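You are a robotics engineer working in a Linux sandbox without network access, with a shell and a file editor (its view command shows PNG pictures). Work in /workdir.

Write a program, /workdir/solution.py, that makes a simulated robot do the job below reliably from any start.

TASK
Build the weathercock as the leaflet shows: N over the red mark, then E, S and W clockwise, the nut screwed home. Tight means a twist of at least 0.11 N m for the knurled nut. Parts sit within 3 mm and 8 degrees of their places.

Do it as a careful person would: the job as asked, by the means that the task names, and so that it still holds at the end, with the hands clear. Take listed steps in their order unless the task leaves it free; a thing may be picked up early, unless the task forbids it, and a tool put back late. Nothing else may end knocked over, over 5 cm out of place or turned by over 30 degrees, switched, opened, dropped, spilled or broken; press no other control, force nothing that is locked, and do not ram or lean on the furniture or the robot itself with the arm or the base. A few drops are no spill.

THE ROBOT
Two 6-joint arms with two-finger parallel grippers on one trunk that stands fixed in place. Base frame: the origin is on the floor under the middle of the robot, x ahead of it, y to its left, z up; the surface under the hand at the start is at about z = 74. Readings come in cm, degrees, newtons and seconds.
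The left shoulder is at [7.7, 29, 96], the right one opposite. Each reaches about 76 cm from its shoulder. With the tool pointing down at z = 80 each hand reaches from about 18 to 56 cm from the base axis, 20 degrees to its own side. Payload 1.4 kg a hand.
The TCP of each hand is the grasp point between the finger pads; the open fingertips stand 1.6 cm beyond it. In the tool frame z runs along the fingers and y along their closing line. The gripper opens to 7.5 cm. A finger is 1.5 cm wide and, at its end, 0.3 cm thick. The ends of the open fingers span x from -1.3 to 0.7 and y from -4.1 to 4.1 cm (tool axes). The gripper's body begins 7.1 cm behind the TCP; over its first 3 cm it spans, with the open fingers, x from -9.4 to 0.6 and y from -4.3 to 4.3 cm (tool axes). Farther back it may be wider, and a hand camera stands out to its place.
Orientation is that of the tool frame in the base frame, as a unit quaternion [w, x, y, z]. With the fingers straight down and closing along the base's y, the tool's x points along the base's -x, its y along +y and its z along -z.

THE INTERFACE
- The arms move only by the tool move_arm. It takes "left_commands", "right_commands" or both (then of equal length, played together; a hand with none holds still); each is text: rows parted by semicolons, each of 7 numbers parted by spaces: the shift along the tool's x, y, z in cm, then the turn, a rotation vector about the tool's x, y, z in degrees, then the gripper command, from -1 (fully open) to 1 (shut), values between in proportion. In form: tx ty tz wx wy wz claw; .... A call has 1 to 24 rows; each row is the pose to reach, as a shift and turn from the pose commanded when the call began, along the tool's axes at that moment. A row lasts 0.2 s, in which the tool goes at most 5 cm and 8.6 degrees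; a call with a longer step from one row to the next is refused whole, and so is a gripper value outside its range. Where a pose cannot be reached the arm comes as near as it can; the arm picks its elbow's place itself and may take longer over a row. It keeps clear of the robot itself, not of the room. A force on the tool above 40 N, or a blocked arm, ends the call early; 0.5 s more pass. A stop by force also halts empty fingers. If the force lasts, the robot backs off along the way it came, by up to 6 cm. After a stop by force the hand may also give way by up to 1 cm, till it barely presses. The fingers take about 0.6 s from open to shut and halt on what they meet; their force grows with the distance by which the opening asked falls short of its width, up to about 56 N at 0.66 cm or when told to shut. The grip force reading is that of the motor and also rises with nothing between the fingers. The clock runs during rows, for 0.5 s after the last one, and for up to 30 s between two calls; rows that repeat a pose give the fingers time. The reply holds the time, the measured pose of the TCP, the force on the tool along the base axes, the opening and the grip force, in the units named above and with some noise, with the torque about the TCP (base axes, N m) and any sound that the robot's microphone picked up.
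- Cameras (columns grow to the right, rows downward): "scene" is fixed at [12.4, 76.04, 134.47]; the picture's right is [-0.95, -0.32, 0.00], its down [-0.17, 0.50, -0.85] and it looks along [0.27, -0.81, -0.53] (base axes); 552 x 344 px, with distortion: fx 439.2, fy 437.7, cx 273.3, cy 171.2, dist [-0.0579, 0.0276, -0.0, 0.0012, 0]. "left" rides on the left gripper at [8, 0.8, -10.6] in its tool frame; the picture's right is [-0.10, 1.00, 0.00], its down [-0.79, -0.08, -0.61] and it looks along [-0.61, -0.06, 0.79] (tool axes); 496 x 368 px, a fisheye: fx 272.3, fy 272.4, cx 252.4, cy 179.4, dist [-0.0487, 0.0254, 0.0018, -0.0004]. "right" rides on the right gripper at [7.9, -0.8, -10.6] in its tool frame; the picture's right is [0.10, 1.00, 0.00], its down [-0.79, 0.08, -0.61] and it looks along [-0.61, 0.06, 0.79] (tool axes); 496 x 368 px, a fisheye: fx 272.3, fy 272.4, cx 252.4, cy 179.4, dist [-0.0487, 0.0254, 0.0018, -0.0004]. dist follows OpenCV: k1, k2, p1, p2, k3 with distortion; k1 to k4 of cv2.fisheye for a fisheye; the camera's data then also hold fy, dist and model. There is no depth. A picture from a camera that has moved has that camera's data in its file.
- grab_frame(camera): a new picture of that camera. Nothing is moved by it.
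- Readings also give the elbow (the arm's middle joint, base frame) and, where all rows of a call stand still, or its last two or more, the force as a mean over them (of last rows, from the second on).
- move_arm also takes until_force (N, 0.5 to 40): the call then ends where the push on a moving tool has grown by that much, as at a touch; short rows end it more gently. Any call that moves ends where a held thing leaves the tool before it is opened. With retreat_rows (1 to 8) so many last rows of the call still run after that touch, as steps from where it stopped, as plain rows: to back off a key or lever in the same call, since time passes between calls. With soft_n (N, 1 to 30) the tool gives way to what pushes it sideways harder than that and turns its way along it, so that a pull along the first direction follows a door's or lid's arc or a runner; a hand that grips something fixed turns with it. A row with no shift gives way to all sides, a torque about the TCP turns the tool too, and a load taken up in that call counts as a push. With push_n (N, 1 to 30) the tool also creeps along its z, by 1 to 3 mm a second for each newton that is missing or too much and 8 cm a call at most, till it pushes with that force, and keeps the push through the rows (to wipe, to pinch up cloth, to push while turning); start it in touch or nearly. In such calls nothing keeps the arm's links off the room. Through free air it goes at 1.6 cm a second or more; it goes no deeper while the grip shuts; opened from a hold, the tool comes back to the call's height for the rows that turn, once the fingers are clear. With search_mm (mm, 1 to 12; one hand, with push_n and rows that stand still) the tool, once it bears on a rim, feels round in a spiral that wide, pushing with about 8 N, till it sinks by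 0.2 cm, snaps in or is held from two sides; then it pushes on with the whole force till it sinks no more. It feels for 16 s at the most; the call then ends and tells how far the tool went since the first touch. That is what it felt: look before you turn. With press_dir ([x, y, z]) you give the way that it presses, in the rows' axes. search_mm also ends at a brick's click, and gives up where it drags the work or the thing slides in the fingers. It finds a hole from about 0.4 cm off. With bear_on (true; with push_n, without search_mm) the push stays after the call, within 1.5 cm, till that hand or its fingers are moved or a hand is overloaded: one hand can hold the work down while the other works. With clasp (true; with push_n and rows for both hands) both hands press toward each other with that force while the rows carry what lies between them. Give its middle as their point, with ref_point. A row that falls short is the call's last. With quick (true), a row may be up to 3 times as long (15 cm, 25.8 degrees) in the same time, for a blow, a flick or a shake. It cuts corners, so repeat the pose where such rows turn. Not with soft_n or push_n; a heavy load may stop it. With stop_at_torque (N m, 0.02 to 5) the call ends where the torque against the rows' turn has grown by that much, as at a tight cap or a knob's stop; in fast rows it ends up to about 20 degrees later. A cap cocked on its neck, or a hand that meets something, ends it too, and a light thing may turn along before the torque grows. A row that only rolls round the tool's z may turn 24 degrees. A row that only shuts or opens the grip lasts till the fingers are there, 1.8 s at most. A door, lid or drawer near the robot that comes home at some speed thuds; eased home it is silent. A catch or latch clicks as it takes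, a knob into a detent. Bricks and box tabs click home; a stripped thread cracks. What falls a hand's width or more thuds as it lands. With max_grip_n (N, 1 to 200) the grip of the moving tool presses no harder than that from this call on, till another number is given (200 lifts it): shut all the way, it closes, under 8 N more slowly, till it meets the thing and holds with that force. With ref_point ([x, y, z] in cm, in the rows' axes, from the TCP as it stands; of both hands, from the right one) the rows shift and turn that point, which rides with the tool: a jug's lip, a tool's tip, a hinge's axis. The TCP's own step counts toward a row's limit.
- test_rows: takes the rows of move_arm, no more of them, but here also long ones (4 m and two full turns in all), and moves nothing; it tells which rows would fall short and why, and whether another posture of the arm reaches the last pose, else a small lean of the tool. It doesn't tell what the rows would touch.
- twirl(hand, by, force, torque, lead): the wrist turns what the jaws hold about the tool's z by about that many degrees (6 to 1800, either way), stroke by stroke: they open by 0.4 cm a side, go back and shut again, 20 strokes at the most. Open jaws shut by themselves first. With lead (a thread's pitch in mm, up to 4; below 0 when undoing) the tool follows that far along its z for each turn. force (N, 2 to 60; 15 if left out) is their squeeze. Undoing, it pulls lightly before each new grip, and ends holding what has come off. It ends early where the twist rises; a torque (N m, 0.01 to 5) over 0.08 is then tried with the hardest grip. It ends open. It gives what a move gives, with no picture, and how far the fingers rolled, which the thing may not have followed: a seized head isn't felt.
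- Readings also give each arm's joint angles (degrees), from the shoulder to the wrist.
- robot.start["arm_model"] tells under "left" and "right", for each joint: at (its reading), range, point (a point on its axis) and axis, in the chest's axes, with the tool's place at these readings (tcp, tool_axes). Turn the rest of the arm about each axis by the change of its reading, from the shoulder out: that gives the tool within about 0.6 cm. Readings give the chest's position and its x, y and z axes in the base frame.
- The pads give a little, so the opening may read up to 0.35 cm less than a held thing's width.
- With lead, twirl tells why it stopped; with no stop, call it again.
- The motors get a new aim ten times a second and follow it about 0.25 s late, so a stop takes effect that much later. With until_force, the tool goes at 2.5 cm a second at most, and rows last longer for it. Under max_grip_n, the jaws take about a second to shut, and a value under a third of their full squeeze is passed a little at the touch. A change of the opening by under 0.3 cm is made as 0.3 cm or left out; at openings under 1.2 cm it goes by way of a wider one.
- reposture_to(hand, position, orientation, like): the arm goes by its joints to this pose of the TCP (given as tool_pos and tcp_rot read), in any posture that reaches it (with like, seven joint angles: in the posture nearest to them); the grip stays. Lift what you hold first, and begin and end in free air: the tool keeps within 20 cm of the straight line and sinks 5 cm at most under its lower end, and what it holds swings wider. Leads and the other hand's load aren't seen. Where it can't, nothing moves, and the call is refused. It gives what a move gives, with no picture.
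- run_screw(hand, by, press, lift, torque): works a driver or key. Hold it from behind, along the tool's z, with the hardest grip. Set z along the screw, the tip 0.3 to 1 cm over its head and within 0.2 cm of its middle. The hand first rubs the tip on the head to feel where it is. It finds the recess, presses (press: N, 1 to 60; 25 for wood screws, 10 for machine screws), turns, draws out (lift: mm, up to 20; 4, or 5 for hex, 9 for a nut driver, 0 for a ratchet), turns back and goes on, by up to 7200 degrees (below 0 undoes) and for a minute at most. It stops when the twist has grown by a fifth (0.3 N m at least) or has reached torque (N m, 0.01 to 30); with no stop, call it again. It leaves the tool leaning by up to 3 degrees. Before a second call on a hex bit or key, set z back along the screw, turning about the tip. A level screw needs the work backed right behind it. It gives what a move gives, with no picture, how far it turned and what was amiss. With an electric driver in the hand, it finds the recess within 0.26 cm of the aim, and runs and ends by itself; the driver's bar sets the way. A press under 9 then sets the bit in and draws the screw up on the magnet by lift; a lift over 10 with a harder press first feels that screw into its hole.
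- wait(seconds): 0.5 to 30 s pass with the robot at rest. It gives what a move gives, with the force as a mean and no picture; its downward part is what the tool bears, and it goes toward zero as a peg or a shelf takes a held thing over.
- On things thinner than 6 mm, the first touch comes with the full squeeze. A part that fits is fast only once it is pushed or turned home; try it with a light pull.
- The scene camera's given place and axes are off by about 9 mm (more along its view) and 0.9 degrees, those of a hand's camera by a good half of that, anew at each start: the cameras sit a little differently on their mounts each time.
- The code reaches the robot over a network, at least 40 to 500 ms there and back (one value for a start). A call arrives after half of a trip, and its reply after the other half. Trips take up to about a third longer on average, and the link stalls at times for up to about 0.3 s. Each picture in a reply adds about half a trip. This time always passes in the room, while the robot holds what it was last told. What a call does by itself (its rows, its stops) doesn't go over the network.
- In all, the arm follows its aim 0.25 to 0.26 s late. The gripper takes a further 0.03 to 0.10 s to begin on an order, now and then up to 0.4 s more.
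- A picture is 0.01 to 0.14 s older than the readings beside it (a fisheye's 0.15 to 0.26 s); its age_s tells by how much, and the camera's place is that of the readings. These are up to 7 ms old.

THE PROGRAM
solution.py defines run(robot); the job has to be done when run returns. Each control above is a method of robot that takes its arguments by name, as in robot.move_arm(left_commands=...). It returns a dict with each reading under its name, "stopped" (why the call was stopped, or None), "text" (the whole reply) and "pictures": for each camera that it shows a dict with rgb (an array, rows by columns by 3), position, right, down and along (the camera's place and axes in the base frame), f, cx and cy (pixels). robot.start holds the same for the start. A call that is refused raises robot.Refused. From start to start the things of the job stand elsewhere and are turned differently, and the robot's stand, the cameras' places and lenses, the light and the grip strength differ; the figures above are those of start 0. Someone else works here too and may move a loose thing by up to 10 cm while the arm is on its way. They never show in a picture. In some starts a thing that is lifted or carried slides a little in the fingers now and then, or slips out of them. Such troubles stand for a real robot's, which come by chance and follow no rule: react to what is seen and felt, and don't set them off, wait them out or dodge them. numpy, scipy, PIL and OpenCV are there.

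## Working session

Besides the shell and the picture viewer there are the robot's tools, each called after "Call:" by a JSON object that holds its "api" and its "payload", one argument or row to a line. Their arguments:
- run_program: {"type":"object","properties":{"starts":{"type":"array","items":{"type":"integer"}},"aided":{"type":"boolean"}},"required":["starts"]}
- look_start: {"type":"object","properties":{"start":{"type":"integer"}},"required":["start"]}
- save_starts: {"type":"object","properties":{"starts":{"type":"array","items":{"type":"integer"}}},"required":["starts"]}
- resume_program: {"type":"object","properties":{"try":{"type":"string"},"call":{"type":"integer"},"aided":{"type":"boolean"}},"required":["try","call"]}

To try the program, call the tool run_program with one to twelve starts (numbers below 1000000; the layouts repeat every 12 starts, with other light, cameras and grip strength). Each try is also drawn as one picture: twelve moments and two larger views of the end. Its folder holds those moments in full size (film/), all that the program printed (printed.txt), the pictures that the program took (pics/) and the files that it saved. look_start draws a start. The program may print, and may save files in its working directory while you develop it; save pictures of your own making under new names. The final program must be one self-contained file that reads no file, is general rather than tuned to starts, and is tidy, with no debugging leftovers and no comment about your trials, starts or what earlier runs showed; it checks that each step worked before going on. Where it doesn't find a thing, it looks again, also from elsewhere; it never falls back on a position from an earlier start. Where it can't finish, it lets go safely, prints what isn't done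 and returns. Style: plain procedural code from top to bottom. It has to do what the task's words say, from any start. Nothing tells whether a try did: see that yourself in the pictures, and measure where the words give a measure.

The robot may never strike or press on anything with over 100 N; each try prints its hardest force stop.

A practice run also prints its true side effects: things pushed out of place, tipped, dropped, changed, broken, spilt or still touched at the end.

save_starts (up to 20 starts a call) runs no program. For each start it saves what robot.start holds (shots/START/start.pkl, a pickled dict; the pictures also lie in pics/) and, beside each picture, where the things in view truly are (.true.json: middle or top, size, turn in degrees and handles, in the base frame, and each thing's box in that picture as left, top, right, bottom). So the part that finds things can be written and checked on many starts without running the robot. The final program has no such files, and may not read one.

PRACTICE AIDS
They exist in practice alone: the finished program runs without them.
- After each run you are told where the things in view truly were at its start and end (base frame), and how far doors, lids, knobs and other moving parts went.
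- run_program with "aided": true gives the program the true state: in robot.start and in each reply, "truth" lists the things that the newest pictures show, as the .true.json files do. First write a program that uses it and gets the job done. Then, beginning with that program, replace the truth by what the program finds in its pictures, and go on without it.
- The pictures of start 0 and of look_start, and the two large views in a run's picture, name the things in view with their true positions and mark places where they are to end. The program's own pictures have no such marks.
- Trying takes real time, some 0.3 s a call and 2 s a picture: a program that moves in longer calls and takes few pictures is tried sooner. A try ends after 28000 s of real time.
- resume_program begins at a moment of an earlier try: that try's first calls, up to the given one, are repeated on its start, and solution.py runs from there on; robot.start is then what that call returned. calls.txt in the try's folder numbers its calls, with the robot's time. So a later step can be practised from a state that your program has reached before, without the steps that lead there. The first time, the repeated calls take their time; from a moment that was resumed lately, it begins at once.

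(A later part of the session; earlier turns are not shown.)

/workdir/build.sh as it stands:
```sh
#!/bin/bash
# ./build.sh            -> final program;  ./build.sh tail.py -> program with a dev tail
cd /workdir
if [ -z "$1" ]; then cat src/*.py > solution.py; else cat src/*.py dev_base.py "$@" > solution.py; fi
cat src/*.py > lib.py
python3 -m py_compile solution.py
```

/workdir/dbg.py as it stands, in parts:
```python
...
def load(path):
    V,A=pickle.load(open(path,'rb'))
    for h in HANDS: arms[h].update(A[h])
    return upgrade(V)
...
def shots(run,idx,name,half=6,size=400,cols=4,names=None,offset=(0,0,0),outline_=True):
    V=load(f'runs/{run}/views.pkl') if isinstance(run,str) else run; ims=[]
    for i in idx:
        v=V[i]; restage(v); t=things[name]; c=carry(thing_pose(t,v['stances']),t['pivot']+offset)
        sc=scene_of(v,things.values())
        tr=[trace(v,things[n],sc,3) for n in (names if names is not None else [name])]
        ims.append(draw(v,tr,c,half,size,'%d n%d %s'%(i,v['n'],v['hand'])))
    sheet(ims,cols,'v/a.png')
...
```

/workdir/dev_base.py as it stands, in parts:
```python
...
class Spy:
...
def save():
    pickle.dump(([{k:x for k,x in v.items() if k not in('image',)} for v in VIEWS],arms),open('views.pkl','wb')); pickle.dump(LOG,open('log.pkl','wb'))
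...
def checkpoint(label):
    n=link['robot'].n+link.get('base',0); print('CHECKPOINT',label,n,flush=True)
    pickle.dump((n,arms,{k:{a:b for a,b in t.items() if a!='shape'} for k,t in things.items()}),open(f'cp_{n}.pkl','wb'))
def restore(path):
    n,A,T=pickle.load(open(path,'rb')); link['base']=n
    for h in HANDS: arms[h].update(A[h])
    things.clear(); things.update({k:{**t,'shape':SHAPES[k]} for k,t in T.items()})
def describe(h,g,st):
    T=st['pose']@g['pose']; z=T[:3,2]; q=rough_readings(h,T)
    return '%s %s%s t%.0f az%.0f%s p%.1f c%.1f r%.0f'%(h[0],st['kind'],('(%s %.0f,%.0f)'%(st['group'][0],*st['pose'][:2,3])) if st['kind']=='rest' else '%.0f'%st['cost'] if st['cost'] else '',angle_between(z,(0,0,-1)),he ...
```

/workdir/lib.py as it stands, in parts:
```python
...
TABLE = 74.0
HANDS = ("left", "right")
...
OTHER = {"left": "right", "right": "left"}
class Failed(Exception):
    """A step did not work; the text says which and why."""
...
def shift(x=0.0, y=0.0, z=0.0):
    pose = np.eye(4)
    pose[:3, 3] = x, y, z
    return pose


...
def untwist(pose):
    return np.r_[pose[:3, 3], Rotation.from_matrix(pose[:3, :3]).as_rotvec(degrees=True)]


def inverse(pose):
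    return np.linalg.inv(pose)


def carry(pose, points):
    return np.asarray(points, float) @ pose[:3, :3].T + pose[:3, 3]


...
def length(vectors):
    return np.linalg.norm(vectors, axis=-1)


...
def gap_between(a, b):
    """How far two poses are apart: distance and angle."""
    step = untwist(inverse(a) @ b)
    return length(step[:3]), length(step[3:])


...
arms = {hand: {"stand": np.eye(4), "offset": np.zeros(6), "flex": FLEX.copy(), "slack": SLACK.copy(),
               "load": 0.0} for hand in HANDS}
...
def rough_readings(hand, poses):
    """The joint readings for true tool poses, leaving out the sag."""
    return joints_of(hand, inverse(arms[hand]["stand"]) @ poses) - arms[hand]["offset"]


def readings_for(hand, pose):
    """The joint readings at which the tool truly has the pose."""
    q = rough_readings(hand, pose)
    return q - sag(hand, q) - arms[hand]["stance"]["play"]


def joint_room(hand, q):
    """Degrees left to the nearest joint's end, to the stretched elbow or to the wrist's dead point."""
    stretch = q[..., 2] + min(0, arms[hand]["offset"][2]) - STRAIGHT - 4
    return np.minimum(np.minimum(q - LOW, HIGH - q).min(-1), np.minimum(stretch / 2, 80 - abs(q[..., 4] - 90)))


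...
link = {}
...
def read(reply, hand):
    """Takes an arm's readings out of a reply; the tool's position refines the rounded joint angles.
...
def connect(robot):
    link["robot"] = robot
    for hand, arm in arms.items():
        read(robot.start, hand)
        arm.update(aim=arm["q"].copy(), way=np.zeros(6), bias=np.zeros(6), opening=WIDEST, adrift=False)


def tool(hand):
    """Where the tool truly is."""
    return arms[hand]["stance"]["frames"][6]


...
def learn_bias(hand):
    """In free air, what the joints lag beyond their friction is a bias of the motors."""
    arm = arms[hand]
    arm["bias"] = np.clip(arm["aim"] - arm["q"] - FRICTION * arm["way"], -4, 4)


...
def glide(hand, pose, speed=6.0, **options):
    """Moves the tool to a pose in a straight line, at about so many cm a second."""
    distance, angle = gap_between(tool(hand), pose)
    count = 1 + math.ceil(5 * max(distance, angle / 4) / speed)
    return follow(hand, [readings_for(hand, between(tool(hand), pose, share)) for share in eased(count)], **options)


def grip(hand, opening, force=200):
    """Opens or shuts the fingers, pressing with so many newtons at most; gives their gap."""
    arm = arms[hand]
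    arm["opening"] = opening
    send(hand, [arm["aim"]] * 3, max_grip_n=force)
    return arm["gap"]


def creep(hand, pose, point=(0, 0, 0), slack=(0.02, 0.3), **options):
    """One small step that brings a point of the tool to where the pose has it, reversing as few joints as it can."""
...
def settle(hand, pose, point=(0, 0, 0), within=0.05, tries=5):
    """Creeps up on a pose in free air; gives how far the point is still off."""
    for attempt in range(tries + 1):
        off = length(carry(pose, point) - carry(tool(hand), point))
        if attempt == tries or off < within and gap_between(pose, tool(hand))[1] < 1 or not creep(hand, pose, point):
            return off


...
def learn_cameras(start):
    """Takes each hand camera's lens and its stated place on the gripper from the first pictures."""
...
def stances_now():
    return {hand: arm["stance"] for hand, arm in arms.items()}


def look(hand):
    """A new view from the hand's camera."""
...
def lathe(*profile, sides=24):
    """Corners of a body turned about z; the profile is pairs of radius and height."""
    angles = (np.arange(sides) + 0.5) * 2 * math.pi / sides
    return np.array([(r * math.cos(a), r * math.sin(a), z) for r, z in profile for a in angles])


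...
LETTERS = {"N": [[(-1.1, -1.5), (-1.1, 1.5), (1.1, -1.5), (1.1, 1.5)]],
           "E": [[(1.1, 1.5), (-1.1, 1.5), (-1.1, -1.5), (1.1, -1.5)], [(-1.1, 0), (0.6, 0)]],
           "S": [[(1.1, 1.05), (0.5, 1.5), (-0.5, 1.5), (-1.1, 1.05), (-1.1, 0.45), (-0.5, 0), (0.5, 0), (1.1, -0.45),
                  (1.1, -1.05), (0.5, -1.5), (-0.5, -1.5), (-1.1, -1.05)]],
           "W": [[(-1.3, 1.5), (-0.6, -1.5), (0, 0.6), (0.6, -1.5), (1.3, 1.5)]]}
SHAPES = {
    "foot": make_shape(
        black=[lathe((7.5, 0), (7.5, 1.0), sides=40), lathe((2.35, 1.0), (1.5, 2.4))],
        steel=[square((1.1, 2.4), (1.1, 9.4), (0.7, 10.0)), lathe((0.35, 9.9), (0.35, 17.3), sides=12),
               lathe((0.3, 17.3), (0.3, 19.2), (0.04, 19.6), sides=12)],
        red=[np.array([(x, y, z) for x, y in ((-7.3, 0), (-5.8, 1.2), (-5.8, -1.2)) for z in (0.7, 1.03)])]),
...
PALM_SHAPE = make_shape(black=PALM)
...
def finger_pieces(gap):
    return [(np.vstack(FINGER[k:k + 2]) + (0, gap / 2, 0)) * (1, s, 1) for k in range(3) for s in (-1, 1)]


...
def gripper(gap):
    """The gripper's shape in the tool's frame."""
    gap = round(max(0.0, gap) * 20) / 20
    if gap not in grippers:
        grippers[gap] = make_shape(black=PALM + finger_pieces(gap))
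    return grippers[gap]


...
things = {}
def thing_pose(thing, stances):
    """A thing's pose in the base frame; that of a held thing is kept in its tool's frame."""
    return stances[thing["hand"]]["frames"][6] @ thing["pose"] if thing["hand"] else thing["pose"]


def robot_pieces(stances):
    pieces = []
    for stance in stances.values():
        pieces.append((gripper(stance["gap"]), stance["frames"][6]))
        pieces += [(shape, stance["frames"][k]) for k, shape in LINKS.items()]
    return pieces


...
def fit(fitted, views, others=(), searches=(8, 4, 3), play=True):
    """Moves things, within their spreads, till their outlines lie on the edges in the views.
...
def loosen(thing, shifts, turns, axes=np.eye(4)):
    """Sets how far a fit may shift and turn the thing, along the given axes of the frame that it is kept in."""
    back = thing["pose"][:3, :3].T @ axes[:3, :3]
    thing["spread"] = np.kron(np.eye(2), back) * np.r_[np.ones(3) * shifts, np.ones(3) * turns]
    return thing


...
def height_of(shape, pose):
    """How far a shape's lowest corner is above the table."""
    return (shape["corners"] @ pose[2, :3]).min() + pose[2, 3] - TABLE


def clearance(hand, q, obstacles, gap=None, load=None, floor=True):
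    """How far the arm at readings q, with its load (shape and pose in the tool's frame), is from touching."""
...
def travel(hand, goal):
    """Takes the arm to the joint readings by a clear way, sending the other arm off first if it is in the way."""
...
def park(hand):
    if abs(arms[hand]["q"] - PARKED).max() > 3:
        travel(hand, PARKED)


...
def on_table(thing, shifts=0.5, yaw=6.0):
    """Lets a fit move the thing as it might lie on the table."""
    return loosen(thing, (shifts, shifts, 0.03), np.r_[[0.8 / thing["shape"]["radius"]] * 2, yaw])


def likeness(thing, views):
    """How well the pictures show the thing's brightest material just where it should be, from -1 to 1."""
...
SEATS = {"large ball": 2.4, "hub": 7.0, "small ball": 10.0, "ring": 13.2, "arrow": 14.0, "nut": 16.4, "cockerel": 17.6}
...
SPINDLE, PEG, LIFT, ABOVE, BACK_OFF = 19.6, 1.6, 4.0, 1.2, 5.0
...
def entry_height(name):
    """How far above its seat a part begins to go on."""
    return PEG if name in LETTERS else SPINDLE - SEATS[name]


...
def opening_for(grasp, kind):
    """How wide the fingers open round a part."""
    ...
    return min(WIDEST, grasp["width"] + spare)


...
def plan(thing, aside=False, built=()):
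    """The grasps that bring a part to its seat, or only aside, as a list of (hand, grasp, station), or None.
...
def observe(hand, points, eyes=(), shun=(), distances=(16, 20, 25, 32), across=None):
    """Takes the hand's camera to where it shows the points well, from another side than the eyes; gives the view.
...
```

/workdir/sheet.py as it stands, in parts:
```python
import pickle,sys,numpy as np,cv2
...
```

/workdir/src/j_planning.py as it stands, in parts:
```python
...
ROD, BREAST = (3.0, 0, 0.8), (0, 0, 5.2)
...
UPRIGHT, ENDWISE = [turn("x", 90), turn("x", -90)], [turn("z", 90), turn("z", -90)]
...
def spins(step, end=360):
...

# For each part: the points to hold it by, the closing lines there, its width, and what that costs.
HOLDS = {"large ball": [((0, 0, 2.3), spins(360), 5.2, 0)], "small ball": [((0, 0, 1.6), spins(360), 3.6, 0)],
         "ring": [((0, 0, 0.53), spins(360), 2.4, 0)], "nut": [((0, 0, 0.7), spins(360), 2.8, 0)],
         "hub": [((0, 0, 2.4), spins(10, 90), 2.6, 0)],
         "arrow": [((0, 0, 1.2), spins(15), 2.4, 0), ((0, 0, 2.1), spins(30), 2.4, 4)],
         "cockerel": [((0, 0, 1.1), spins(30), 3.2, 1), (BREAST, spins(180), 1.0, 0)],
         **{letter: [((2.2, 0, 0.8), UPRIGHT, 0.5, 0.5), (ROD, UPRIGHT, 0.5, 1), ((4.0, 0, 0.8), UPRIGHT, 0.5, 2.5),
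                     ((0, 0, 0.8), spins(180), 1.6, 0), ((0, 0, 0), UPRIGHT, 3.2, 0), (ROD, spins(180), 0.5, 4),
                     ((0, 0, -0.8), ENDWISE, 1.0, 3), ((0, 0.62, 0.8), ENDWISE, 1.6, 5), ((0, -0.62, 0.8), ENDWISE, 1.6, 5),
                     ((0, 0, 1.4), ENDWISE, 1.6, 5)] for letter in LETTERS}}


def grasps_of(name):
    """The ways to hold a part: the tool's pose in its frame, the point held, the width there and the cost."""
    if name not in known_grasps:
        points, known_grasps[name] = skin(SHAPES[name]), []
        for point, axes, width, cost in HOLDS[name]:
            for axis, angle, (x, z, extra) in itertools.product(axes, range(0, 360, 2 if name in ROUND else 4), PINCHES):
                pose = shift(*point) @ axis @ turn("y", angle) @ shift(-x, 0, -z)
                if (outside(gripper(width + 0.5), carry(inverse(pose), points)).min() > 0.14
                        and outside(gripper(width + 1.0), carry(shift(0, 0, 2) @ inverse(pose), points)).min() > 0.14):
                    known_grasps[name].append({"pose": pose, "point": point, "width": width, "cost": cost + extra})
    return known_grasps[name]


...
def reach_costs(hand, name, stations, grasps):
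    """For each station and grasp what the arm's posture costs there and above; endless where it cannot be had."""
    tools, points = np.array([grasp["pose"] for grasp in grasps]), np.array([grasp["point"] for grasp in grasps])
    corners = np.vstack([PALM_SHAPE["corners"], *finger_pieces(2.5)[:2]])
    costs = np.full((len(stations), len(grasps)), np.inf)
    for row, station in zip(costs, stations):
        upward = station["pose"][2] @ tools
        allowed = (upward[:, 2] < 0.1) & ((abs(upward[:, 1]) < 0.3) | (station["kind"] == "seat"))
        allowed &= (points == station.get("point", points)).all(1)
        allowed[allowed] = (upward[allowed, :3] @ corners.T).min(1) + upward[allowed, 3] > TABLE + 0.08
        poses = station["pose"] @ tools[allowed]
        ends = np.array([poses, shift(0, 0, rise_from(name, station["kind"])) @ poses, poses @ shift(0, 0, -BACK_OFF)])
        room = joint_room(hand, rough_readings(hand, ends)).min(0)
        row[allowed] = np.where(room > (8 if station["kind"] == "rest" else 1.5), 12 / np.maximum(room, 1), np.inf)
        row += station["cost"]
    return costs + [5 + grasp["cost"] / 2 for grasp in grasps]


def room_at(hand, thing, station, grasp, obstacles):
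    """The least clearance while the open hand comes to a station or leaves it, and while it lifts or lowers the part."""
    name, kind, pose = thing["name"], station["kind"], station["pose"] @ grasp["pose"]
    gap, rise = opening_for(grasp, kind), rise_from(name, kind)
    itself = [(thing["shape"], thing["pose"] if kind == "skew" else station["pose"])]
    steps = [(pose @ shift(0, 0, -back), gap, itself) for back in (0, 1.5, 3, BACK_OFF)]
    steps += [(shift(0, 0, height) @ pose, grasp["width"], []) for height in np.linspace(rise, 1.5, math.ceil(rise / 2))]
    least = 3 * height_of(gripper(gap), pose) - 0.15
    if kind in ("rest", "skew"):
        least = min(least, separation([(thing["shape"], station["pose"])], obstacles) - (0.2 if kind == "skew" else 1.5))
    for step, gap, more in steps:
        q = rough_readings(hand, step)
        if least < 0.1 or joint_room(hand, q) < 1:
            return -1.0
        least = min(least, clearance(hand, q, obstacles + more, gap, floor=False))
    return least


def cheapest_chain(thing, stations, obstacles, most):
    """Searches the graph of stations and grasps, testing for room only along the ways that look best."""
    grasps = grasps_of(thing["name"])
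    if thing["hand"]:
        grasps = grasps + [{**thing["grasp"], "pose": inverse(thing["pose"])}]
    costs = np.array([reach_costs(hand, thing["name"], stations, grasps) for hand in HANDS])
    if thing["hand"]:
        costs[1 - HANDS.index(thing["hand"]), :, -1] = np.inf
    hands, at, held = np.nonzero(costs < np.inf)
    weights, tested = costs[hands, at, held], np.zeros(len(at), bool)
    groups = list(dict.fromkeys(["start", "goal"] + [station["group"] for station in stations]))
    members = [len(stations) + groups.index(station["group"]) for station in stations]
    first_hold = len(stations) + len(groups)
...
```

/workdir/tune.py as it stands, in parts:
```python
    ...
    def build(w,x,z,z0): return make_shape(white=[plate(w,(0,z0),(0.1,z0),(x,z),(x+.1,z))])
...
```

```bash
cd /workdir && python3 - <<'E'
p='src/j_planning.py'; s=open(p).read()
a=s.index('# For each part: the points'); b=s.index('def grasps_of')
s=s[:a]+'''# For each part: the points to hold it by, the closing lines there, its width, and what that costs.
ARM_HOLDS = [((2.2, 0, 0.8), UPRIGHT, 0.5, 0.5), (ROD, UPRIGHT, 0.5, 1), ((4.0, 0, 0.8), UPRIGHT, 0.5, 2.5),
             ((0, 0, 0.8), spins(180), 1.6, 0), ((0, 0, 0), UPRIGHT, 3.2, 0), (ROD, spins(180), 0.5, 4),
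             ((0, 0, -0.8), ENDWISE, 1.0, 3)] + [((0, side * y, z), ENDWISE, 1.6, 5) for side in (-1, 1)
                                                for y, z in ((0.45, 0.1), (0.76, 0.8), (0.45, 1.5))]
HOLDS = {"large ball": [((0, 0, 2.3), spins(360), 5.2, 0)], "small ball": [((0, 0, 1.6), spins(360), 3.6, 0)],
         "ring": [((0, 0, 0.53), spins(360), 2.4, 0)], "nut": [((0, 0, 0.7), spins(360), 2.8, 0)],
         "hub": [((0, 0, 2.4), spins(10, 90), 2.6, 0)],
         "arrow": [((0, 0, 1.2), spins(15), 2.4, 0), ((0, 0, 2.1), spins(30), 2.4, 4)],
         "cockerel": [((0, 0, 1.1), spins(30), 3.2, 1), (BREAST, spins(180), 1.0, 0)],
         **dict.fromkeys(LETTERS, ARM_HOLDS)}


'''+s[b:]
open(p,'w').write(s)
E
./build.sh; python3 t10.py "[(1,'E'),(2,'E'),(9,'E'),(3,'N')]" 1 > a.txt & python3 t10.py "[(7,'N'),(11,'N'),(4,'W')]" 1 > b.txt; wait; cat a.txt b.txt | grep -v "left skew"
```

```text
1 E 3673 7 4s l start t38 az3 p0.1 c8.0 r28 > l rest(back 31,-7) t38 az-116 p0.1 c8.0 r43 > r rest(back 31,-7) t0 az-32 p2.2 c1.3 r25 > r seat t90 az3 p2.2 c1.3 r23
    left start 0 {((0, 0.45, 0.1), 1.6): [8, 6], ((0, 0.76, 0.8), 1.6): [5, 5], ((0, 0.45, 1.5), 1.6): [12, 0]}
2 E 3673 0 12s l start t42 az3 p0.1 c8.0 r32 > l rest(back 35,-13) t42 az-72 p0.1 c8.0 r41 > r rest(back 35,-13) t0 az-158 p2.2 c1.3 r40 > r seat t90 az4 p2.2 c1.3 r17
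    left start 0 {((0, 0, -0.8), 1.0): [2, 0], ((0, 0.45, 0.1), 1.6): [18, 13], ((0, 0.76, 0.8), 1.6): [6, 6], ((0, 0.45, 1.5), 1.6): [8, 8]}
9 E 3673 0 3s l start t46 az55 p1.5 c8.0 r9 > l rest(back 31,-10) t46 az-117 p1.5 c8.0 r37 > r rest(back 31,-10) t0 az-32 p2.2 c1.3 r20 > r seat t90 az5 p2.2 c1.3 r11
    left start 0 {((0, 0.45, 0.1), 1.6): [2, 0], ((0, 0.45, 1.5), 1.6): [6, 1]}
3 N 3678 5 2s l start t54 az-50 p0.1 c8.0 r23 > l rest(back 25,4) t54 az-125 p0.1 c8.0 r25 > r rest(back 25,4) t12 az148 p3.0 c4.0 r25 > r seat t90 az83 p3.0 c4.0 r10
    left start 0 {((0, 0.45, 0.1), 1.6): [8, 8], ((0, 0.76, 0.8), 1.6): [2, 2], ((0, 0.45, 1.5), 1.6): [3, 3]}
7 N 3678 7 4s l start t38 az-28 p0.1 c8.0 r22 > l rest(back 26,-5) t38 az-145 p0.1 c8.0 r30 > r rest(back 26,-5) t12 az130 p3.0 c4.0 r34 > r seat t90 az80 p3.0 c4.0 r11
    left start 0 {((0, 0, -0.8), 1.0): [1, 0], ((0, 0.45, 0.1), 1.6): [14, 6], ((0, 0.76, 0.8), 1.6): [4, 2], ((0, 0.45, 1.5), 1.6): [6, 4]}
11 N 3678 0 4s l start t22 az-39 p1.5 c8.0 r11 > l rest(back 26,-3) t22 az-150 p1.5 c8.0 r39 > r rest(back 26,-3) t12 az130 p3.0 c4.0 r38 > r seat t90 az82 p3.0 c4.0 r13
    left start 0 {((2.2, 0, 0.8), 0.5): [6, 0], ((3.0, 0, 0.8), 0.5): [8, 0], ((4.0, 0, 0.8), 0.5): [7, 0], ((0, 0, 0), 3.2): [52, 0], ((0, 0, -0.8), 1.0): [2, 0], ((0, 0.45, 0.1), 1.6): [19, 0], ((0, 0.76, 0.8), 1.6): [9, 0], ((0, 0.45, 1.5), 1.6): [9, 1]}
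4 W 3666 5 16s l start t36 az-67^ p1.5 c8.0 r18 > l rest(back 42,7) t53 az-64 p1.5 c8.0 r39 > r rest(back 42,7) t53 az23 p2.2 c3.5 r49 > r rest(end 28,-34) t42 az72^ p2.2 c3.5 r44 > r rest(end 28,-34) t26 az162^ p0.8 c3.0 r31 > r seat t64 az92 p0.8 c3.0 r18
    left start 0 {((0, 0, 0.8), 1.6): [91, 43], ((3.0, 0, 0.8), 0.5): [70, 70], ((0, -0.76, 0.8), 1.6): [9, 0], ((0, -0.45, 1.5), 1.6): [25, 23], ((0, 0.45, 0.1), 1.6): [6, 6], ((0, 0.76, 0.8), 1.6): [10, 10], ((0, 0.45, 1.5), 1.6): [59, 59]}
```

```bash
cd /workdir && cat > build.sh <<'E'
#!/bin/bash
# ./build.sh            -> final program (lines ending in "# DBG" dropped);  ./build.sh tail.py -> program with a dev tail
cd /workdir
if [ -z "$1" ]; then cat src/*.py | grep -v '# DBG$' > solution.py; else cat src/*.py dev_base.py "$@" > solution.py; fi
cat src/*.py > lib.py
python3 -m py_compile solution.py
E
cat > src/l_handling.py <<'E'
# ---------------------------------------------------------------- picking up and putting down

def approach(hand, pose, speed=6.0):
    if not glide(hand, pose, speed):
        raise Failed("the %s hand was stopped" % hand)


def place_of(thing):
    return thing_pose(thing, stances_now())


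def tool_for(thing, pose):
    """The tool's pose that gives a held thing that pose."""
    return pose @ inverse(thing["pose"])


def pick_up(thing, hand, grasp, station):
    arm = arms[hand]
    relative = inverse(thing["pose"]) @ station["pose"] @ grasp["pose"]
    arm["opening"] = opening_for(grasp, station["kind"])
    views = []
    for back in (BACK_OFF, 2.0):
        pose = thing["pose"] @ relative @ shift(0, 0, -back)
        approach(hand, pose) if views else travel(hand, readings_for(hand, pose))
        views.append(look(hand))
        before = thing["pose"]  # DBG
        fit([on_table(thing, 0.2, 3)], views, things.values())
        say("seen", back, moved(thing, before), "like %.2f" % likeness(thing, views[-1:]), arm["stance"]["play"])  # DBG
    pose = thing["pose"] @ relative
    approach(hand, pose, 3.0)
    say("off", untwist(inverse(pose) @ tool(hand)))  # DBG
    settle(hand, pose, within=0.1)
    say("off", untwist(inverse(pose) @ tool(hand)))  # DBG
    gap = grip(hand, 0.0)
    say("gap", gap, grasp["width"], arm["reply"][hand + "_gripper_force"], untwist(inverse(pose) @ tool(hand)))  # DBG
    held = inverse(tool(hand)) @ pose @ inverse(grasp["pose"])
    thing.update(hand=hand, grasp=grasp, pose=shift(0, -carry(held, grasp["point"])[1], 0) @ held)
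    approach(hand, shift(0, 0, LIFT) @ tool(hand))
    refit_held(thing, [look(hand)], 0.4 if station["kind"] == "skew" else 0.15)


def in_hand(thing, slide):
    """Lets a fit move a held thing as it might slide between the pads."""
    thing["pivot"] = np.array(thing["grasp"]["point"], float)
    return loosen(thing, (slide, 0.04, slide), (1.5, 15 * slide, 1.5))


def refit_held(thing, views, slide=0.15, base=None):
    before, base_before = thing["pose"], base and base["pose"]  # DBG
    fit([in_hand(thing, slide)] + [base] * bool(base), views, things.values(), (12, 6, 3), play=len(views) > 1)
    say("in hand", moved(thing, before), arms[thing["hand"]]["gap"], base and ("base", moved(base, base_before), arms[thing["hand"]]["stance"]["play"]))  # DBG


def lower(thing, goal, speed=3.0):
    """Lowers a held thing to a pose, pressing lightly where it hangs; gives how far it stays above that."""
    hand, pose, pressed = thing["hand"], tool_for(thing, goal), 0.0
    approach(hand, pose, speed)
    while True:
        above = place_of(thing)[2, 3] - goal[2, 3]
        say("lower", place_of(thing)[:3, 3] - goal[:3, 3], "%.1f" % gap_between(pose, tool(hand))[1], arms[hand]["reply"][hand + "_contact_force"])  # DBG
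        pressed += max(above, 0.3)
        if above < 0.1 or pressed > 1.1:
            return above
        if not creep(hand, shift(0, 0, above - max(above, 0.3)) @ pose, thing["pose"][:3, 3]):
            raise Failed("the %s hand was stopped" % hand)


def let_go(thing, kind):
    hand = thing["hand"]
    thing.update(pose=place_of(thing), hand=None, pivot=thing["shape"]["middle"])
    grip(hand, opening_for(thing["grasp"], kind))
    learn_bias(hand)
    approach(hand, tool(hand) @ shift(0, 0, -BACK_OFF), 4.0)


def put_down(thing, hand, grasp, station):
    rest = station["pose"]
    travel(hand, readings_for(hand, tool_for(thing, shift(0, 0, LIFT) @ rest)))
    refit_held(thing, [look(hand)])
    spare = max(0.0, 0.08 - height_of(gripper(arms[hand]["gap"]), tool_for(thing, rest)))
    approach(hand, tool_for(thing, shift(0, 0, 0.8) @ rest))
    learn_bias(hand)
    lower(thing, shift(0, 0, spare) @ rest, 2.0)
    let_go(thing, "rest")
    thing["pose"] = rest
    views = [look(hand)]
    fit([on_table(thing, 0.3, 4)], views, things.values(), (12, 6, 3), play=False)
    say("lies", moved(thing, rest), "like %.2f" % likeness(thing, views))  # DBG


# ---------------------------------------------------------------- building in

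def insert(thing, hand, grasp, station):
    name, rise = thing["name"], entry_height(thing["name"])
    base = things["hub" if name in LETTERS else "foot"]
    relative = inverse(base["pose"]) @ station["pose"]
    nose = np.array([0, 0, -PEG * (name in LETTERS)])

    def seat(height=0.0):
        return shift(0, 0, height) @ base["pose"] @ relative

    def look_again():
        refit_held(thing, [look(hand), look(OTHER[hand])], base=loosen(base, 0.04, (0.2, 0.2, 0.6)))
        return carry(place_of(thing), nose) - carry(seat(), nose)

    travel(hand, readings_for(hand, tool_for(thing, seat(rise + ABOVE))))
    own = look(hand)
    points = carry(seat(rise), nose + lathe((0.7, 0.1), (0.7, 0.8), (0.7, 1.5), sides=8) - (0, 0, 0.8 * (name not in LETTERS)))
    shun = [(shape, shift(0, 0, -share * (rise + ABOVE)) @ pose) for shape, pose in robot_pieces({hand: arms[hand]["stance"]})
            for share in (0, 0.5, 1)]
    side = observe(OTHER[hand], points, [own["camera"][:3, 3]], shun)
    refit_held(thing, [own, side], base=loosen(base, 0.06, (0.2, 0.2, 1.0)))
    for attempt in range(4):
        approach(hand, tool_for(thing, seat(rise + 0.4)), 2.0)
        for _ in range(2):
            settle(hand, tool_for(thing, seat(rise + 0.3)), carry(thing["pose"], nose))
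            off = look_again()
            say("over", off - (0, 0, rise))  # DBG
            if length(off[:2]) < (0.07 if name in LETTERS else 0.15):
                break
        learn_bias(hand)
        lower(thing, seat(rise - 0.7), 1.5)
        off = look_again()
        say("entered", off - (0, 0, rise))  # DBG
        if off[2] < rise - 0.4:
            break
    else:
        raise Failed("the %s does not go on" % name)
    for height in (10.3 - SEATS.get(name, 20), 8.8 - SEATS.get(name, 20), 0.0):
        if height >= 0:
            lower(thing, seat(height), 4.0)
    say("down", look_again())  # DBG
    let_go(thing, "seat")
    thing.update(pose=seat(), built=True)
    views = [look(hand), look(OTHER[hand])]
    fit([loosen(thing, (0.05, 0.05, 0.3), (1, 1, 2))], views, things.values())
    say("seated", moved(thing, seat()), "like %.2f" % likeness(thing, views))  # DBG
    park(OTHER[hand])


E
cat >> dev_base.py <<'E'
def say(*a): print('  [%d]'%(link['robot'].n+link.get('base',0)),*[' '.join(str(y) for y in x) if isinstance(x,tuple) else x for x in a if x is not None],flush=True)
def moved(t,before):
    return '%s %s s%.2f/%d'%(carry(t['pose'],t['pivot'])-carry(before,t['pivot']),untwist(t['pose']@inverse(before))[3:].round(1),t['support'],t['showed'])
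def do(name):
    t=things[name]
    while not t.get('built'):
        steps=plan(t); print(name,steps and ' > '.join(describe(*x) for x in steps),flush=True)
        if not t['hand']: pick_up(t,*steps[0])
        elif steps[0][2]['kind']=='seat': insert(t,*steps[0])
        else: put_down(t,*steps[0])
        checkpoint(name)
E
cat > d_a.py <<'E'
def run(robot):
    connect(Spy(robot)); learn_cameras(robot.start); restore('/workdir/runs/012_start0/cp_75.pkl')
    things['hub']['pose'][2,3]=81.0; things['large ball']['pose'][2,3]=76.4
    try:
        for name in 'NESW': do(name)
    finally: save()
E
./build.sh d_a.py
```

```text
(no output)
```

Call:
{"api": "resume_program", "payload": {
  "try": "012_start0",
  "call": 75,
  "aided": true
}}

```text
start 0: the program crashed; ended at 154 s after 0 calls; force stops 0; side effects: none; picture: runs/013_start0/film.png
truly, at the start (base frame, cm): large copper ball middle [54.5, 34.2, 76.3], turned -177.0 degrees; compass hub middle [29.0, -3.4, 75.5], turned -35.0 degrees; north arm middle [60.9, 13.8, 74.6], turned 27.0 degrees; east arm middle [44.9, 14.4, 74.6], turned -1.0 degrees; south arm middle [34.9, 16.6, 74.6], turned -29.0 degrees; west arm middle [43.0, -3.2, 74.6], turned -67.0 degrees; small copper ball middle [47.5, -29.6, 75.6], turned 73.0 degrees; bearing ring middle [55.6, -23.0, 74.4], turned -138.0 degrees; wind arrow middle [27.9, -21.9, 75.2], turned 45.0 degrees; copper cockerel middle [64.9, -26.6, 79.1], turned -64.0 degrees; knurled nut middle [59.1, -15.2, 74.6], turned -43.0 degrees; weathercock foot middle [54.0, -4.0, 83.8], turned -90.0 degrees
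truly, at the end (base frame, cm): large copper ball middle [54.0, -4.1, 78.7], turned -179.0 degrees; compass hub middle [54.0, -4.0, 82.5], turned -3.0 degrees; north arm middle [60.9, 13.8, 74.6], turned 27.0 degrees; east arm middle [44.9, 14.4, 74.6], turned -1.0 degrees; south arm middle [34.9, 16.6, 74.6], turned -29.0 degrees; west arm middle [43.0, -3.2, 74.6], turned -67.0 degrees; small copper ball middle [47.5, -29.6, 75.6], turned 73.0 degrees; bearing ring middle [55.6, -23.0, 74.4], turned -138.0 degrees; wind arrow middle [27.9, -21.9, 75.2], turned 45.0 degrees; copper cockerel middle [64.9, -26.6, 79.1], turned -64.0 degrees; knurled nut middle [59.1, -15.2, 74.6], turned -43.0 degrees; weathercock foot middle [54.0, -4.0, 83.8], turned -90.0 degrees; leaflet middle [81.8, -5.8, 87.3], turned -87.0 degrees
Traceback (most recent call last):
  File "solution.py", line 1698, in run
    connect(Spy(robot)); learn_cameras(robot.start); restore('/workdir/runs/012_start0/cp_75.pkl')
                         ~~~~~~~~~~~~~^^^^^^^^^^^^^
  File "solution.py", line 337, in learn_cameras
    picture = start["pictures"][hand]
              ~~~~~~~~~~~~~~~~~^^^^^^
KeyError: 'left'
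```

```bash
cd /workdir && cat >> dev_base.py <<'E'
def resume(robot,path): link['robot']=Spy(robot); restore('/workdir/runs/'+path+'.pkl')
E
cat > d_a.py <<'E'
def run(robot):
    resume(robot,'012_start0/cp_75')
    things['hub']['pose'][2,3]=81.0; things['large ball']['pose'][2,3]=76.4
    try:
        for name in 'NESW': do(name)
    finally: save()
E
./build.sh d_a.py
```

```text
(no output)
```

Call:
{"api": "resume_program", "payload": {
  "try": "012_start0",
  "call": 75,
  "aided": true
}}

```text
start 0: the program crashed; ended at 250 s after 32 calls; force stops 0; side effects: vane north is still touched; picture: runs/014_start0/film.png
truly, at the start (base frame, cm): large copper ball middle [54.5, 34.2, 76.3], turned -177.0 degrees; compass hub middle [29.0, -3.4, 75.5], turned -35.0 degrees; north arm middle [60.9, 13.8, 74.6], turned 27.0 degrees; east arm middle [44.9, 14.4, 74.6], turned -1.0 degrees; south arm middle [34.9, 16.6, 74.6], turned -29.0 degrees; west arm middle [43.0, -3.2, 74.6], turned -67.0 degrees; small copper ball middle [47.5, -29.6, 75.6], turned 73.0 degrees; bearing ring middle [55.6, -23.0, 74.4], turned -138.0 degrees; wind arrow middle [27.9, -21.9, 75.2], turned 45.0 degrees; copper cockerel middle [64.9, -26.6, 79.1], turned -64.0 degrees; knurled nut middle [59.1, -15.2, 74.6], turned -43.0 degrees; weathercock foot middle [54.0, -4.0, 83.8], turned -90.0 degrees
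truly, at the end (base frame, cm): large copper ball middle [54.0, -4.1, 78.7], turned -179.0 degrees; compass hub middle [54.0, -4.0, 82.5], turned -3.0 degrees; north arm middle [39.2, 6.6, 78.2], turned -12.0 degrees; east arm middle [44.9, 14.4, 74.6], turned -1.0 degrees; south arm middle [34.9, 16.6, 74.6], turned -29.0 degrees; west arm middle [43.0, -3.2, 74.6], turned -67.0 degrees; small copper ball middle [47.5, -29.6, 75.6], turned 73.0 degrees; bearing ring middle [55.6, -23.0, 74.4], turned -138.0 degrees; wind arrow middle [27.9, -21.9, 75.2], turned 45.0 degrees; copper cockerel middle [64.9, -26.6, 79.1], turned -64.0 degrees; weathercock foot middle [54.0, -4.0, 83.8], turned -90.0 degrees
N l start t20 az26 p0.0 c0.8 r16 > l rest(back 35,7) t20 az-14 p0.0 c0.8 r51 > r rest(back 35,7) t54 az80 p1.5 c8.0 r48 > r seat t36 az87^ p1.5 c8.0 r10
  [78] seen 5.0 [-0.02  0.08  0.  ] [-0. -0.  0.] s0.68/210 like 0.84 [ 0.02  0.01  0.01  0.01 -0.   -0.01]
  [80] seen 2.0 [ 0.02 -0.    0.  ] [-0.1 -0.  -0.2] s0.67/428 like 0.80 [-0.01  0.    0.    0.01  0.01  0.02]
  [81] off [ 0.09  0.12 -0.03 -0.44  0.28 -0.  ]
  [84] off [ 0.03  0.06  0.   -0.31  0.67  0.11]
  [85] gap 3.14 3.2 55.3 [-0.07 -0.04  0.   -0.09  0.45  0.03]
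  [87] in hand [-0.08 -0.01  0.02] [ 0.7 -0.  -0.4] s0.72/183 3.14
CHECKPOINT N 87
N l rest(back 35,7) t19 az-11 p0.0 c0.8 r50 > r rest(back 35,7) t54 az80 p1.5 c8.0 r48 > r seat t36 az87^ p1.5 c8.0 r10
  [90] in hand [ 0.  0. -0.] [ 0.2 -0.1 -0.4] s0.74/183 3.14
  [92] lower [-0.06 -0.09 -0.  ] 0.3 [-0.5, -1.3, 1.6]
  [95] lies [-0.06 -0.07  0.  ] [-0.  -0.   0.4] s0.66/208 like 0.86
CHECKPOINT N 95
N r start t54 az80 p1.5 c8.0 r47 > r seat t36 az87^ p1.5 c8.0 r10
  [100] seen 5.0 [-0.02 -0.03 -0.02] [-0.   0.1 -1. ] s0.76/167 like 0.80 [ 0.   -0.06 -0.04 -0.06 -0.01 -0.06]
  [102] seen 2.0 [ 0.    0.08 -0.04] [-0.1  0.1  0.2] s0.77/351 like 0.81 [-0.03 -0.06 -0.04 -0.05 -0.01 -0.02]
  [103] off [ 0.2  -0.04 -0.07 -0.1   0.46 -0.33]
  [104] off [ 0.    0.04  0.06 -0.08  0.27  0.08]
  [105] gap 1.46 1.6 56.0 [-0.13 -0.07  0.17  0.25 -0.21  0.04]
  [107] in hand [-0.11 -0.03 -0.04] [-0.8  0.4  0.7] s0.65/193 1.46
CHECKPOINT N 107
N None
Traceback (most recent call last):
  File "solution.py", line 1702, in run
    for name in 'NESW': do(name)
                        ~~^^^^^^
  File "solution.py", line 1694, in do
    elif steps[0][2]['kind']=='seat': insert(t,*steps[0])
         ~~~~~^^^
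TypeError: 'NoneType' object is not subscriptable
```

```bash
cd /workdir && python3 - <<'E'
from dbg import *
V=load('runs/014_start0/views.pkl'); print([(i,v['n'],v['hand'][0]) for i,v in enumerate(V)])
shots(V,[0,1,2,4,5,6,7],'N',6,380)
E
```

```text
[(0, 3, 'l'), (1, 5, 'l'), (2, 12, 'l'), (3, 15, 'l'), (4, 20, 'l'), (5, 25, 'r'), (6, 27, 'r'), (7, 32, 'r')]
```

View /workdir/v/a.png

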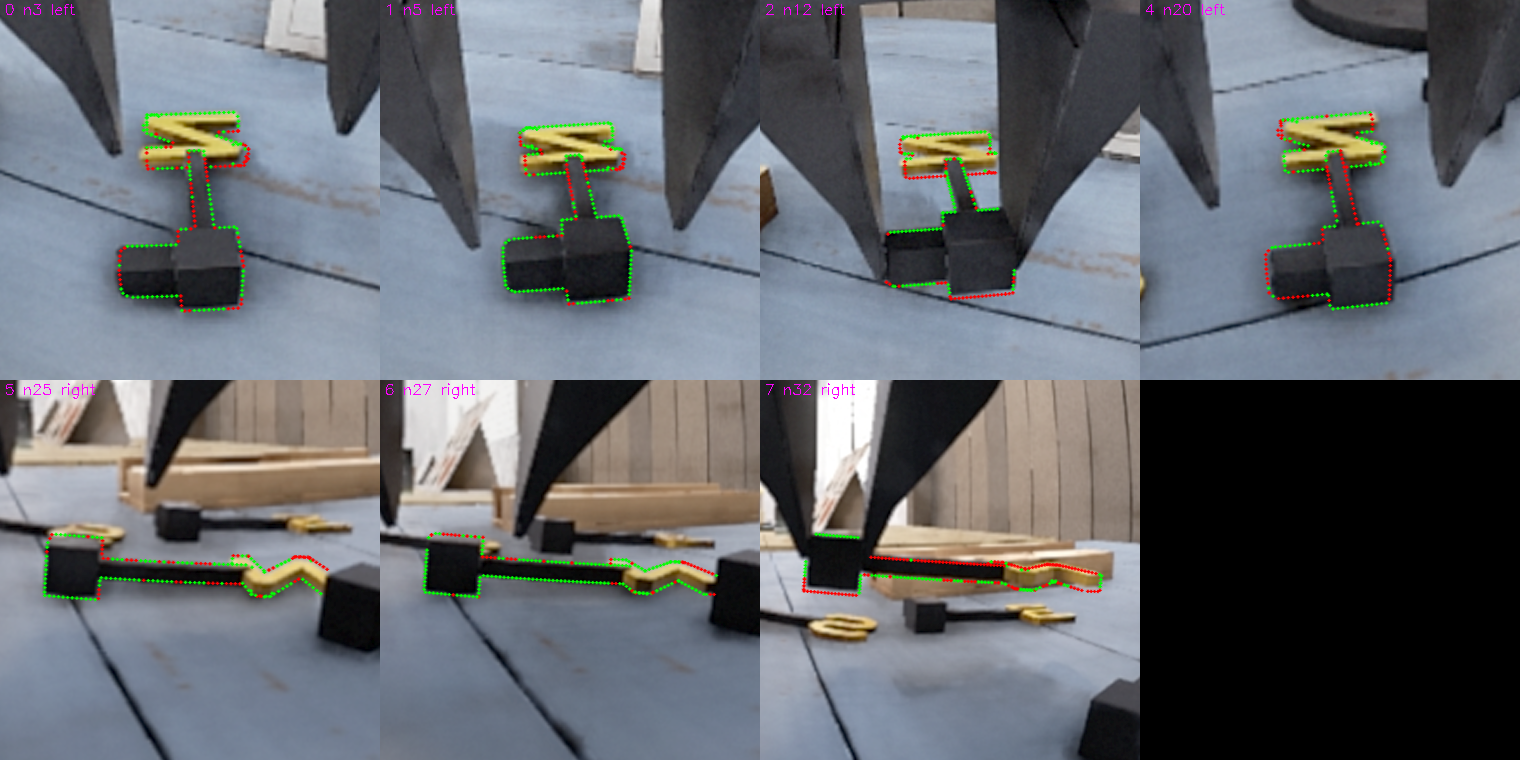

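```bash
cd /workdir && python3 - <<'E'
p='src/j_planning.py'; s=open(p).read()
s=s.replace('''    corners = np.vstack([PALM_SHAPE["corners"], *finger_pieces(2.5)[:2]])
''','''    corners = np.vstack([PALM_SHAPE["corners"], *finger_pieces(2.5)[:2]])
    grace = np.array([grasp.get("grace", 0) for grasp in grasps])
''')
s=s.replace("+ upward[allowed, 3] > TABLE + 0.08","+ upward[allowed, 3] > TABLE + 0.08 - grace[allowed]")
s=s.replace('''        room = joint_room(hand, rough_readings(hand, ends)).min(0)
        row[allowed] = np.where(room > (8 if station["kind"] == "rest" else 1.5), 12 / np.maximum(room, 1), np.inf)''','''        room = joint_room(hand, rough_readings(hand, ends)).min(0)
        needed = {"rest": 8, "seat": 5}.get(station["kind"], 1.5) - 10 * grace[allowed]
        row[allowed] = np.where(room > needed, 12 / np.maximum(room, 1), np.inf)''')
s=s.replace('''    least = 3 * height_of(gripper(gap), pose) - 0.15
''','''    grace = grasp.get("grace", 0)
    least = 3 * height_of(gripper(gap), pose) - 0.15 + 3 * grace
''')
s=s.replace('''        least = min(least, clearance(hand, q, obstacles + more, gap, floor=False))''','''        least = min(least, clearance(hand, q, obstacles + more, gap, floor=False) + grace)''')
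s=s.replace('''[{**thing["grasp"], "pose": inverse(thing["pose"])}]''','''[{**thing["grasp"], "pose": inverse(thing["pose"]), "grace": 0.35}]''')
open(p,'w').write(s)
E
cat > d_a.py <<'E'
def run(robot):
    resume(robot,'014_start0/cp_107')
    try:
        for name in 'NESW': do(name)
    finally: save()
E
./build.sh d_a.py; python3 - <<'E'
from t5 import *
n,A,T=pickle.load(open('runs/014_start0/cp_107.pkl','rb'))
for h in HANDS: arms[h].update(A[h])
things.update({k:{**t,'shape':SHAPES[k]} for k,t in T.items()})
p=plan(things['N']); print(p and [describe(*x) for x in p])
E
```

```text
['r seat t36 az88^ p1.5 c8.0 r11']
```

Call:
{"api": "resume_program", "payload": {
  "try": "014_start0",
  "call": 107,
  "aided": true
}}

```text
start 0: the program crashed; ended at 361 s after 83 calls; force stops 0; side effects: vane north is still touched; picture: runs/015_start0/film.png
truly, at the start (base frame, cm): large copper ball middle [54.5, 34.2, 76.3], turned -177.0 degrees; compass hub middle [29.0, -3.4, 75.5], turned -35.0 degrees; north arm middle [60.9, 13.8, 74.6], turned 27.0 degrees; east arm middle [44.9, 14.4, 74.6], turned -1.0 degrees; south arm middle [34.9, 16.6, 74.6], turned -29.0 degrees; west arm middle [43.0, -3.2, 74.6], turned -67.0 degrees; small copper ball middle [47.5, -29.6, 75.6], turned 73.0 degrees; bearing ring middle [55.6, -23.0, 74.4], turned -138.0 degrees; wind arrow middle [27.9, -21.9, 75.2], turned 45.0 degrees; copper cockerel middle [64.9, -26.6, 79.1], turned -64.0 degrees; knurled nut middle [59.1, -15.2, 74.6], turned -43.0 degrees; weathercock foot middle [54.0, -4.0, 83.8], turned -90.0 degrees
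truly, at the end (base frame, cm): large copper ball middle [54.0, -4.1, 78.7], turned -179.0 degrees; compass hub middle [54.0, -4.0, 82.5], turned -4.0 degrees; north arm middle [47.4, -3.4, 84.7], turned 177.0 degrees; east arm middle [44.9, 14.4, 74.6], turned -1.0 degrees; south arm middle [34.9, 16.6, 74.6], turned -29.0 degrees; west arm middle [43.0, -3.2, 74.6], turned -67.0 degrees; small copper ball middle [47.5, -29.6, 75.6], turned 73.0 degrees; wind arrow middle [27.9, -21.9, 75.2], turned 45.0 degrees; copper cockerel middle [64.9, -26.6, 79.1], turned -64.0 degrees; weathercock foot middle [54.0, -4.0, 83.8], turned -90.0 degrees; leaflet middle [81.8, -5.8, 87.3], turned -87.0 degrees
.01 0.  ] [-0.  -0.2 -0.1] s0.74/431 1.46 base [0.   0.   0.03] [ 0. -0. -0.] s0.83/363 [ 0.14  0.09  0.04 -0.01  0.03  0.02]
  [147] over [-0.08 -0.    0.27]
  [148] lower [0.52 0.14 0.8 ] 1.6 [0.0, -0.1, 1.4]
  [149] lower [0.26 0.03 0.54] 0.9 [-1.9, 0.4, 1.7]
  [151] in hand [ 0.01  0.   -0.03] [0.1 0.7 0.3] s0.74/432 1.46 base [-0.   -0.   -0.01] [ 0.  -0.   0.1] s0.84/357 [ 0.16  0.01 -0.02 -0.04 -0.01 -0.01]
  [151] entered [ 0.32  0.12 -0.01]
  [159] in hand [-0.01  0.    0.01] [-0.  -0.4 -0.1] s0.73/430 1.46 base [0.01 0.01 0.04] [-0.  -0.  -0.1] s0.85/356 [ 0.14  0.09  0.04 -0.01  0.02  0.01]
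  [159] over [-0.06 -0.09  0.15]
  [166] in hand [ 0.01 -0.    0.  ] [-0.1 -0.1 -0.1] s0.73/430 1.46 base [ 0.   -0.    0.03] [-0. -0.  0.] s0.84/366 [ 0.18  0.05  0.01 -0.03  0.01  0.  ]
  [166] over [-0.05  0.02  0.36]
  [167] lower [0.32 0.01 0.55] 0.7 [-4.0, -1.0, 1.8]
  [168] lower [0.3  0.04 0.5 ] 0.7 [-5.4, -2.3, 1.6]
  [169] lower [0.28 0.15 0.47] 0.7 [-4.0, -1.3, 3.4]
  [171] in hand [ 0.02 -0.   -0.05] [0.1 0.6 0.2] s0.76/430 1.46 base [ 0.01  0.02 -0.03] [-0.  -0.1 -0.1] s0.87/352 [ 0.12 -0.05 -0.05 -0.05 -0.04 -0.01]
  [171] entered [ 0.36  0.14 -0.  ]
  [179] in hand [-0.03  0.    0.05] [-0.1 -0.5 -0.1] s0.74/429 1.46 base [ 0.01 -0.    0.04] [ 0.  0. -0.] s0.86/360 [ 0.14  0.05  0.   -0.04  0.01  0.01]
  [179] over [-0.08 -0.05  0.01]
  [186] in hand [ 0.   -0.   -0.01] [ 0.1 -0.2 -0. ] s0.75/433 1.46 base [ 0.01 -0.01  0.02] [ 0.   0.  -0.1] s0.86/364 [ 0.12  0.04 -0.01 -0.05  0.01  0.01]
  [186] over [-0.12 -0.04  0.24]
  [187] lower [0.17 0.16 0.58] 0.9 [-5.3, -0.5, 0.8]
  [188] lower [0.16 0.23 0.54] 1.1 [-3.9, 0.3, 1.8]
  [190] in hand [ 0.02  0.   -0.05] [0.1 0.5 0.1] s0.77/448 1.46 base [ 0.   -0.   -0.01] [ 0.1 -0.  -0.3] s0.85/352 [ 0.16 -0.03 -0.06 -0.07 -0.03 -0.01]
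  [190] entered [ 0.19  0.3  -0.  ]
Traceback (most recent call last):
  File "solution.py", line 1704, in run
    for name in 'NESW': do(name)
                        ~~^^^^^^
  File "solution.py", line 1697, in do
    elif steps[0][2]['kind']=='seat': insert(t,*steps[0])
                                      ~~~~~~^^^^^^^^^^^^^
  File "solution.py", line 1636, in insert
    raise Failed("the %s does not go on" % name)
<run_path>.Failed: the N does not go on
```

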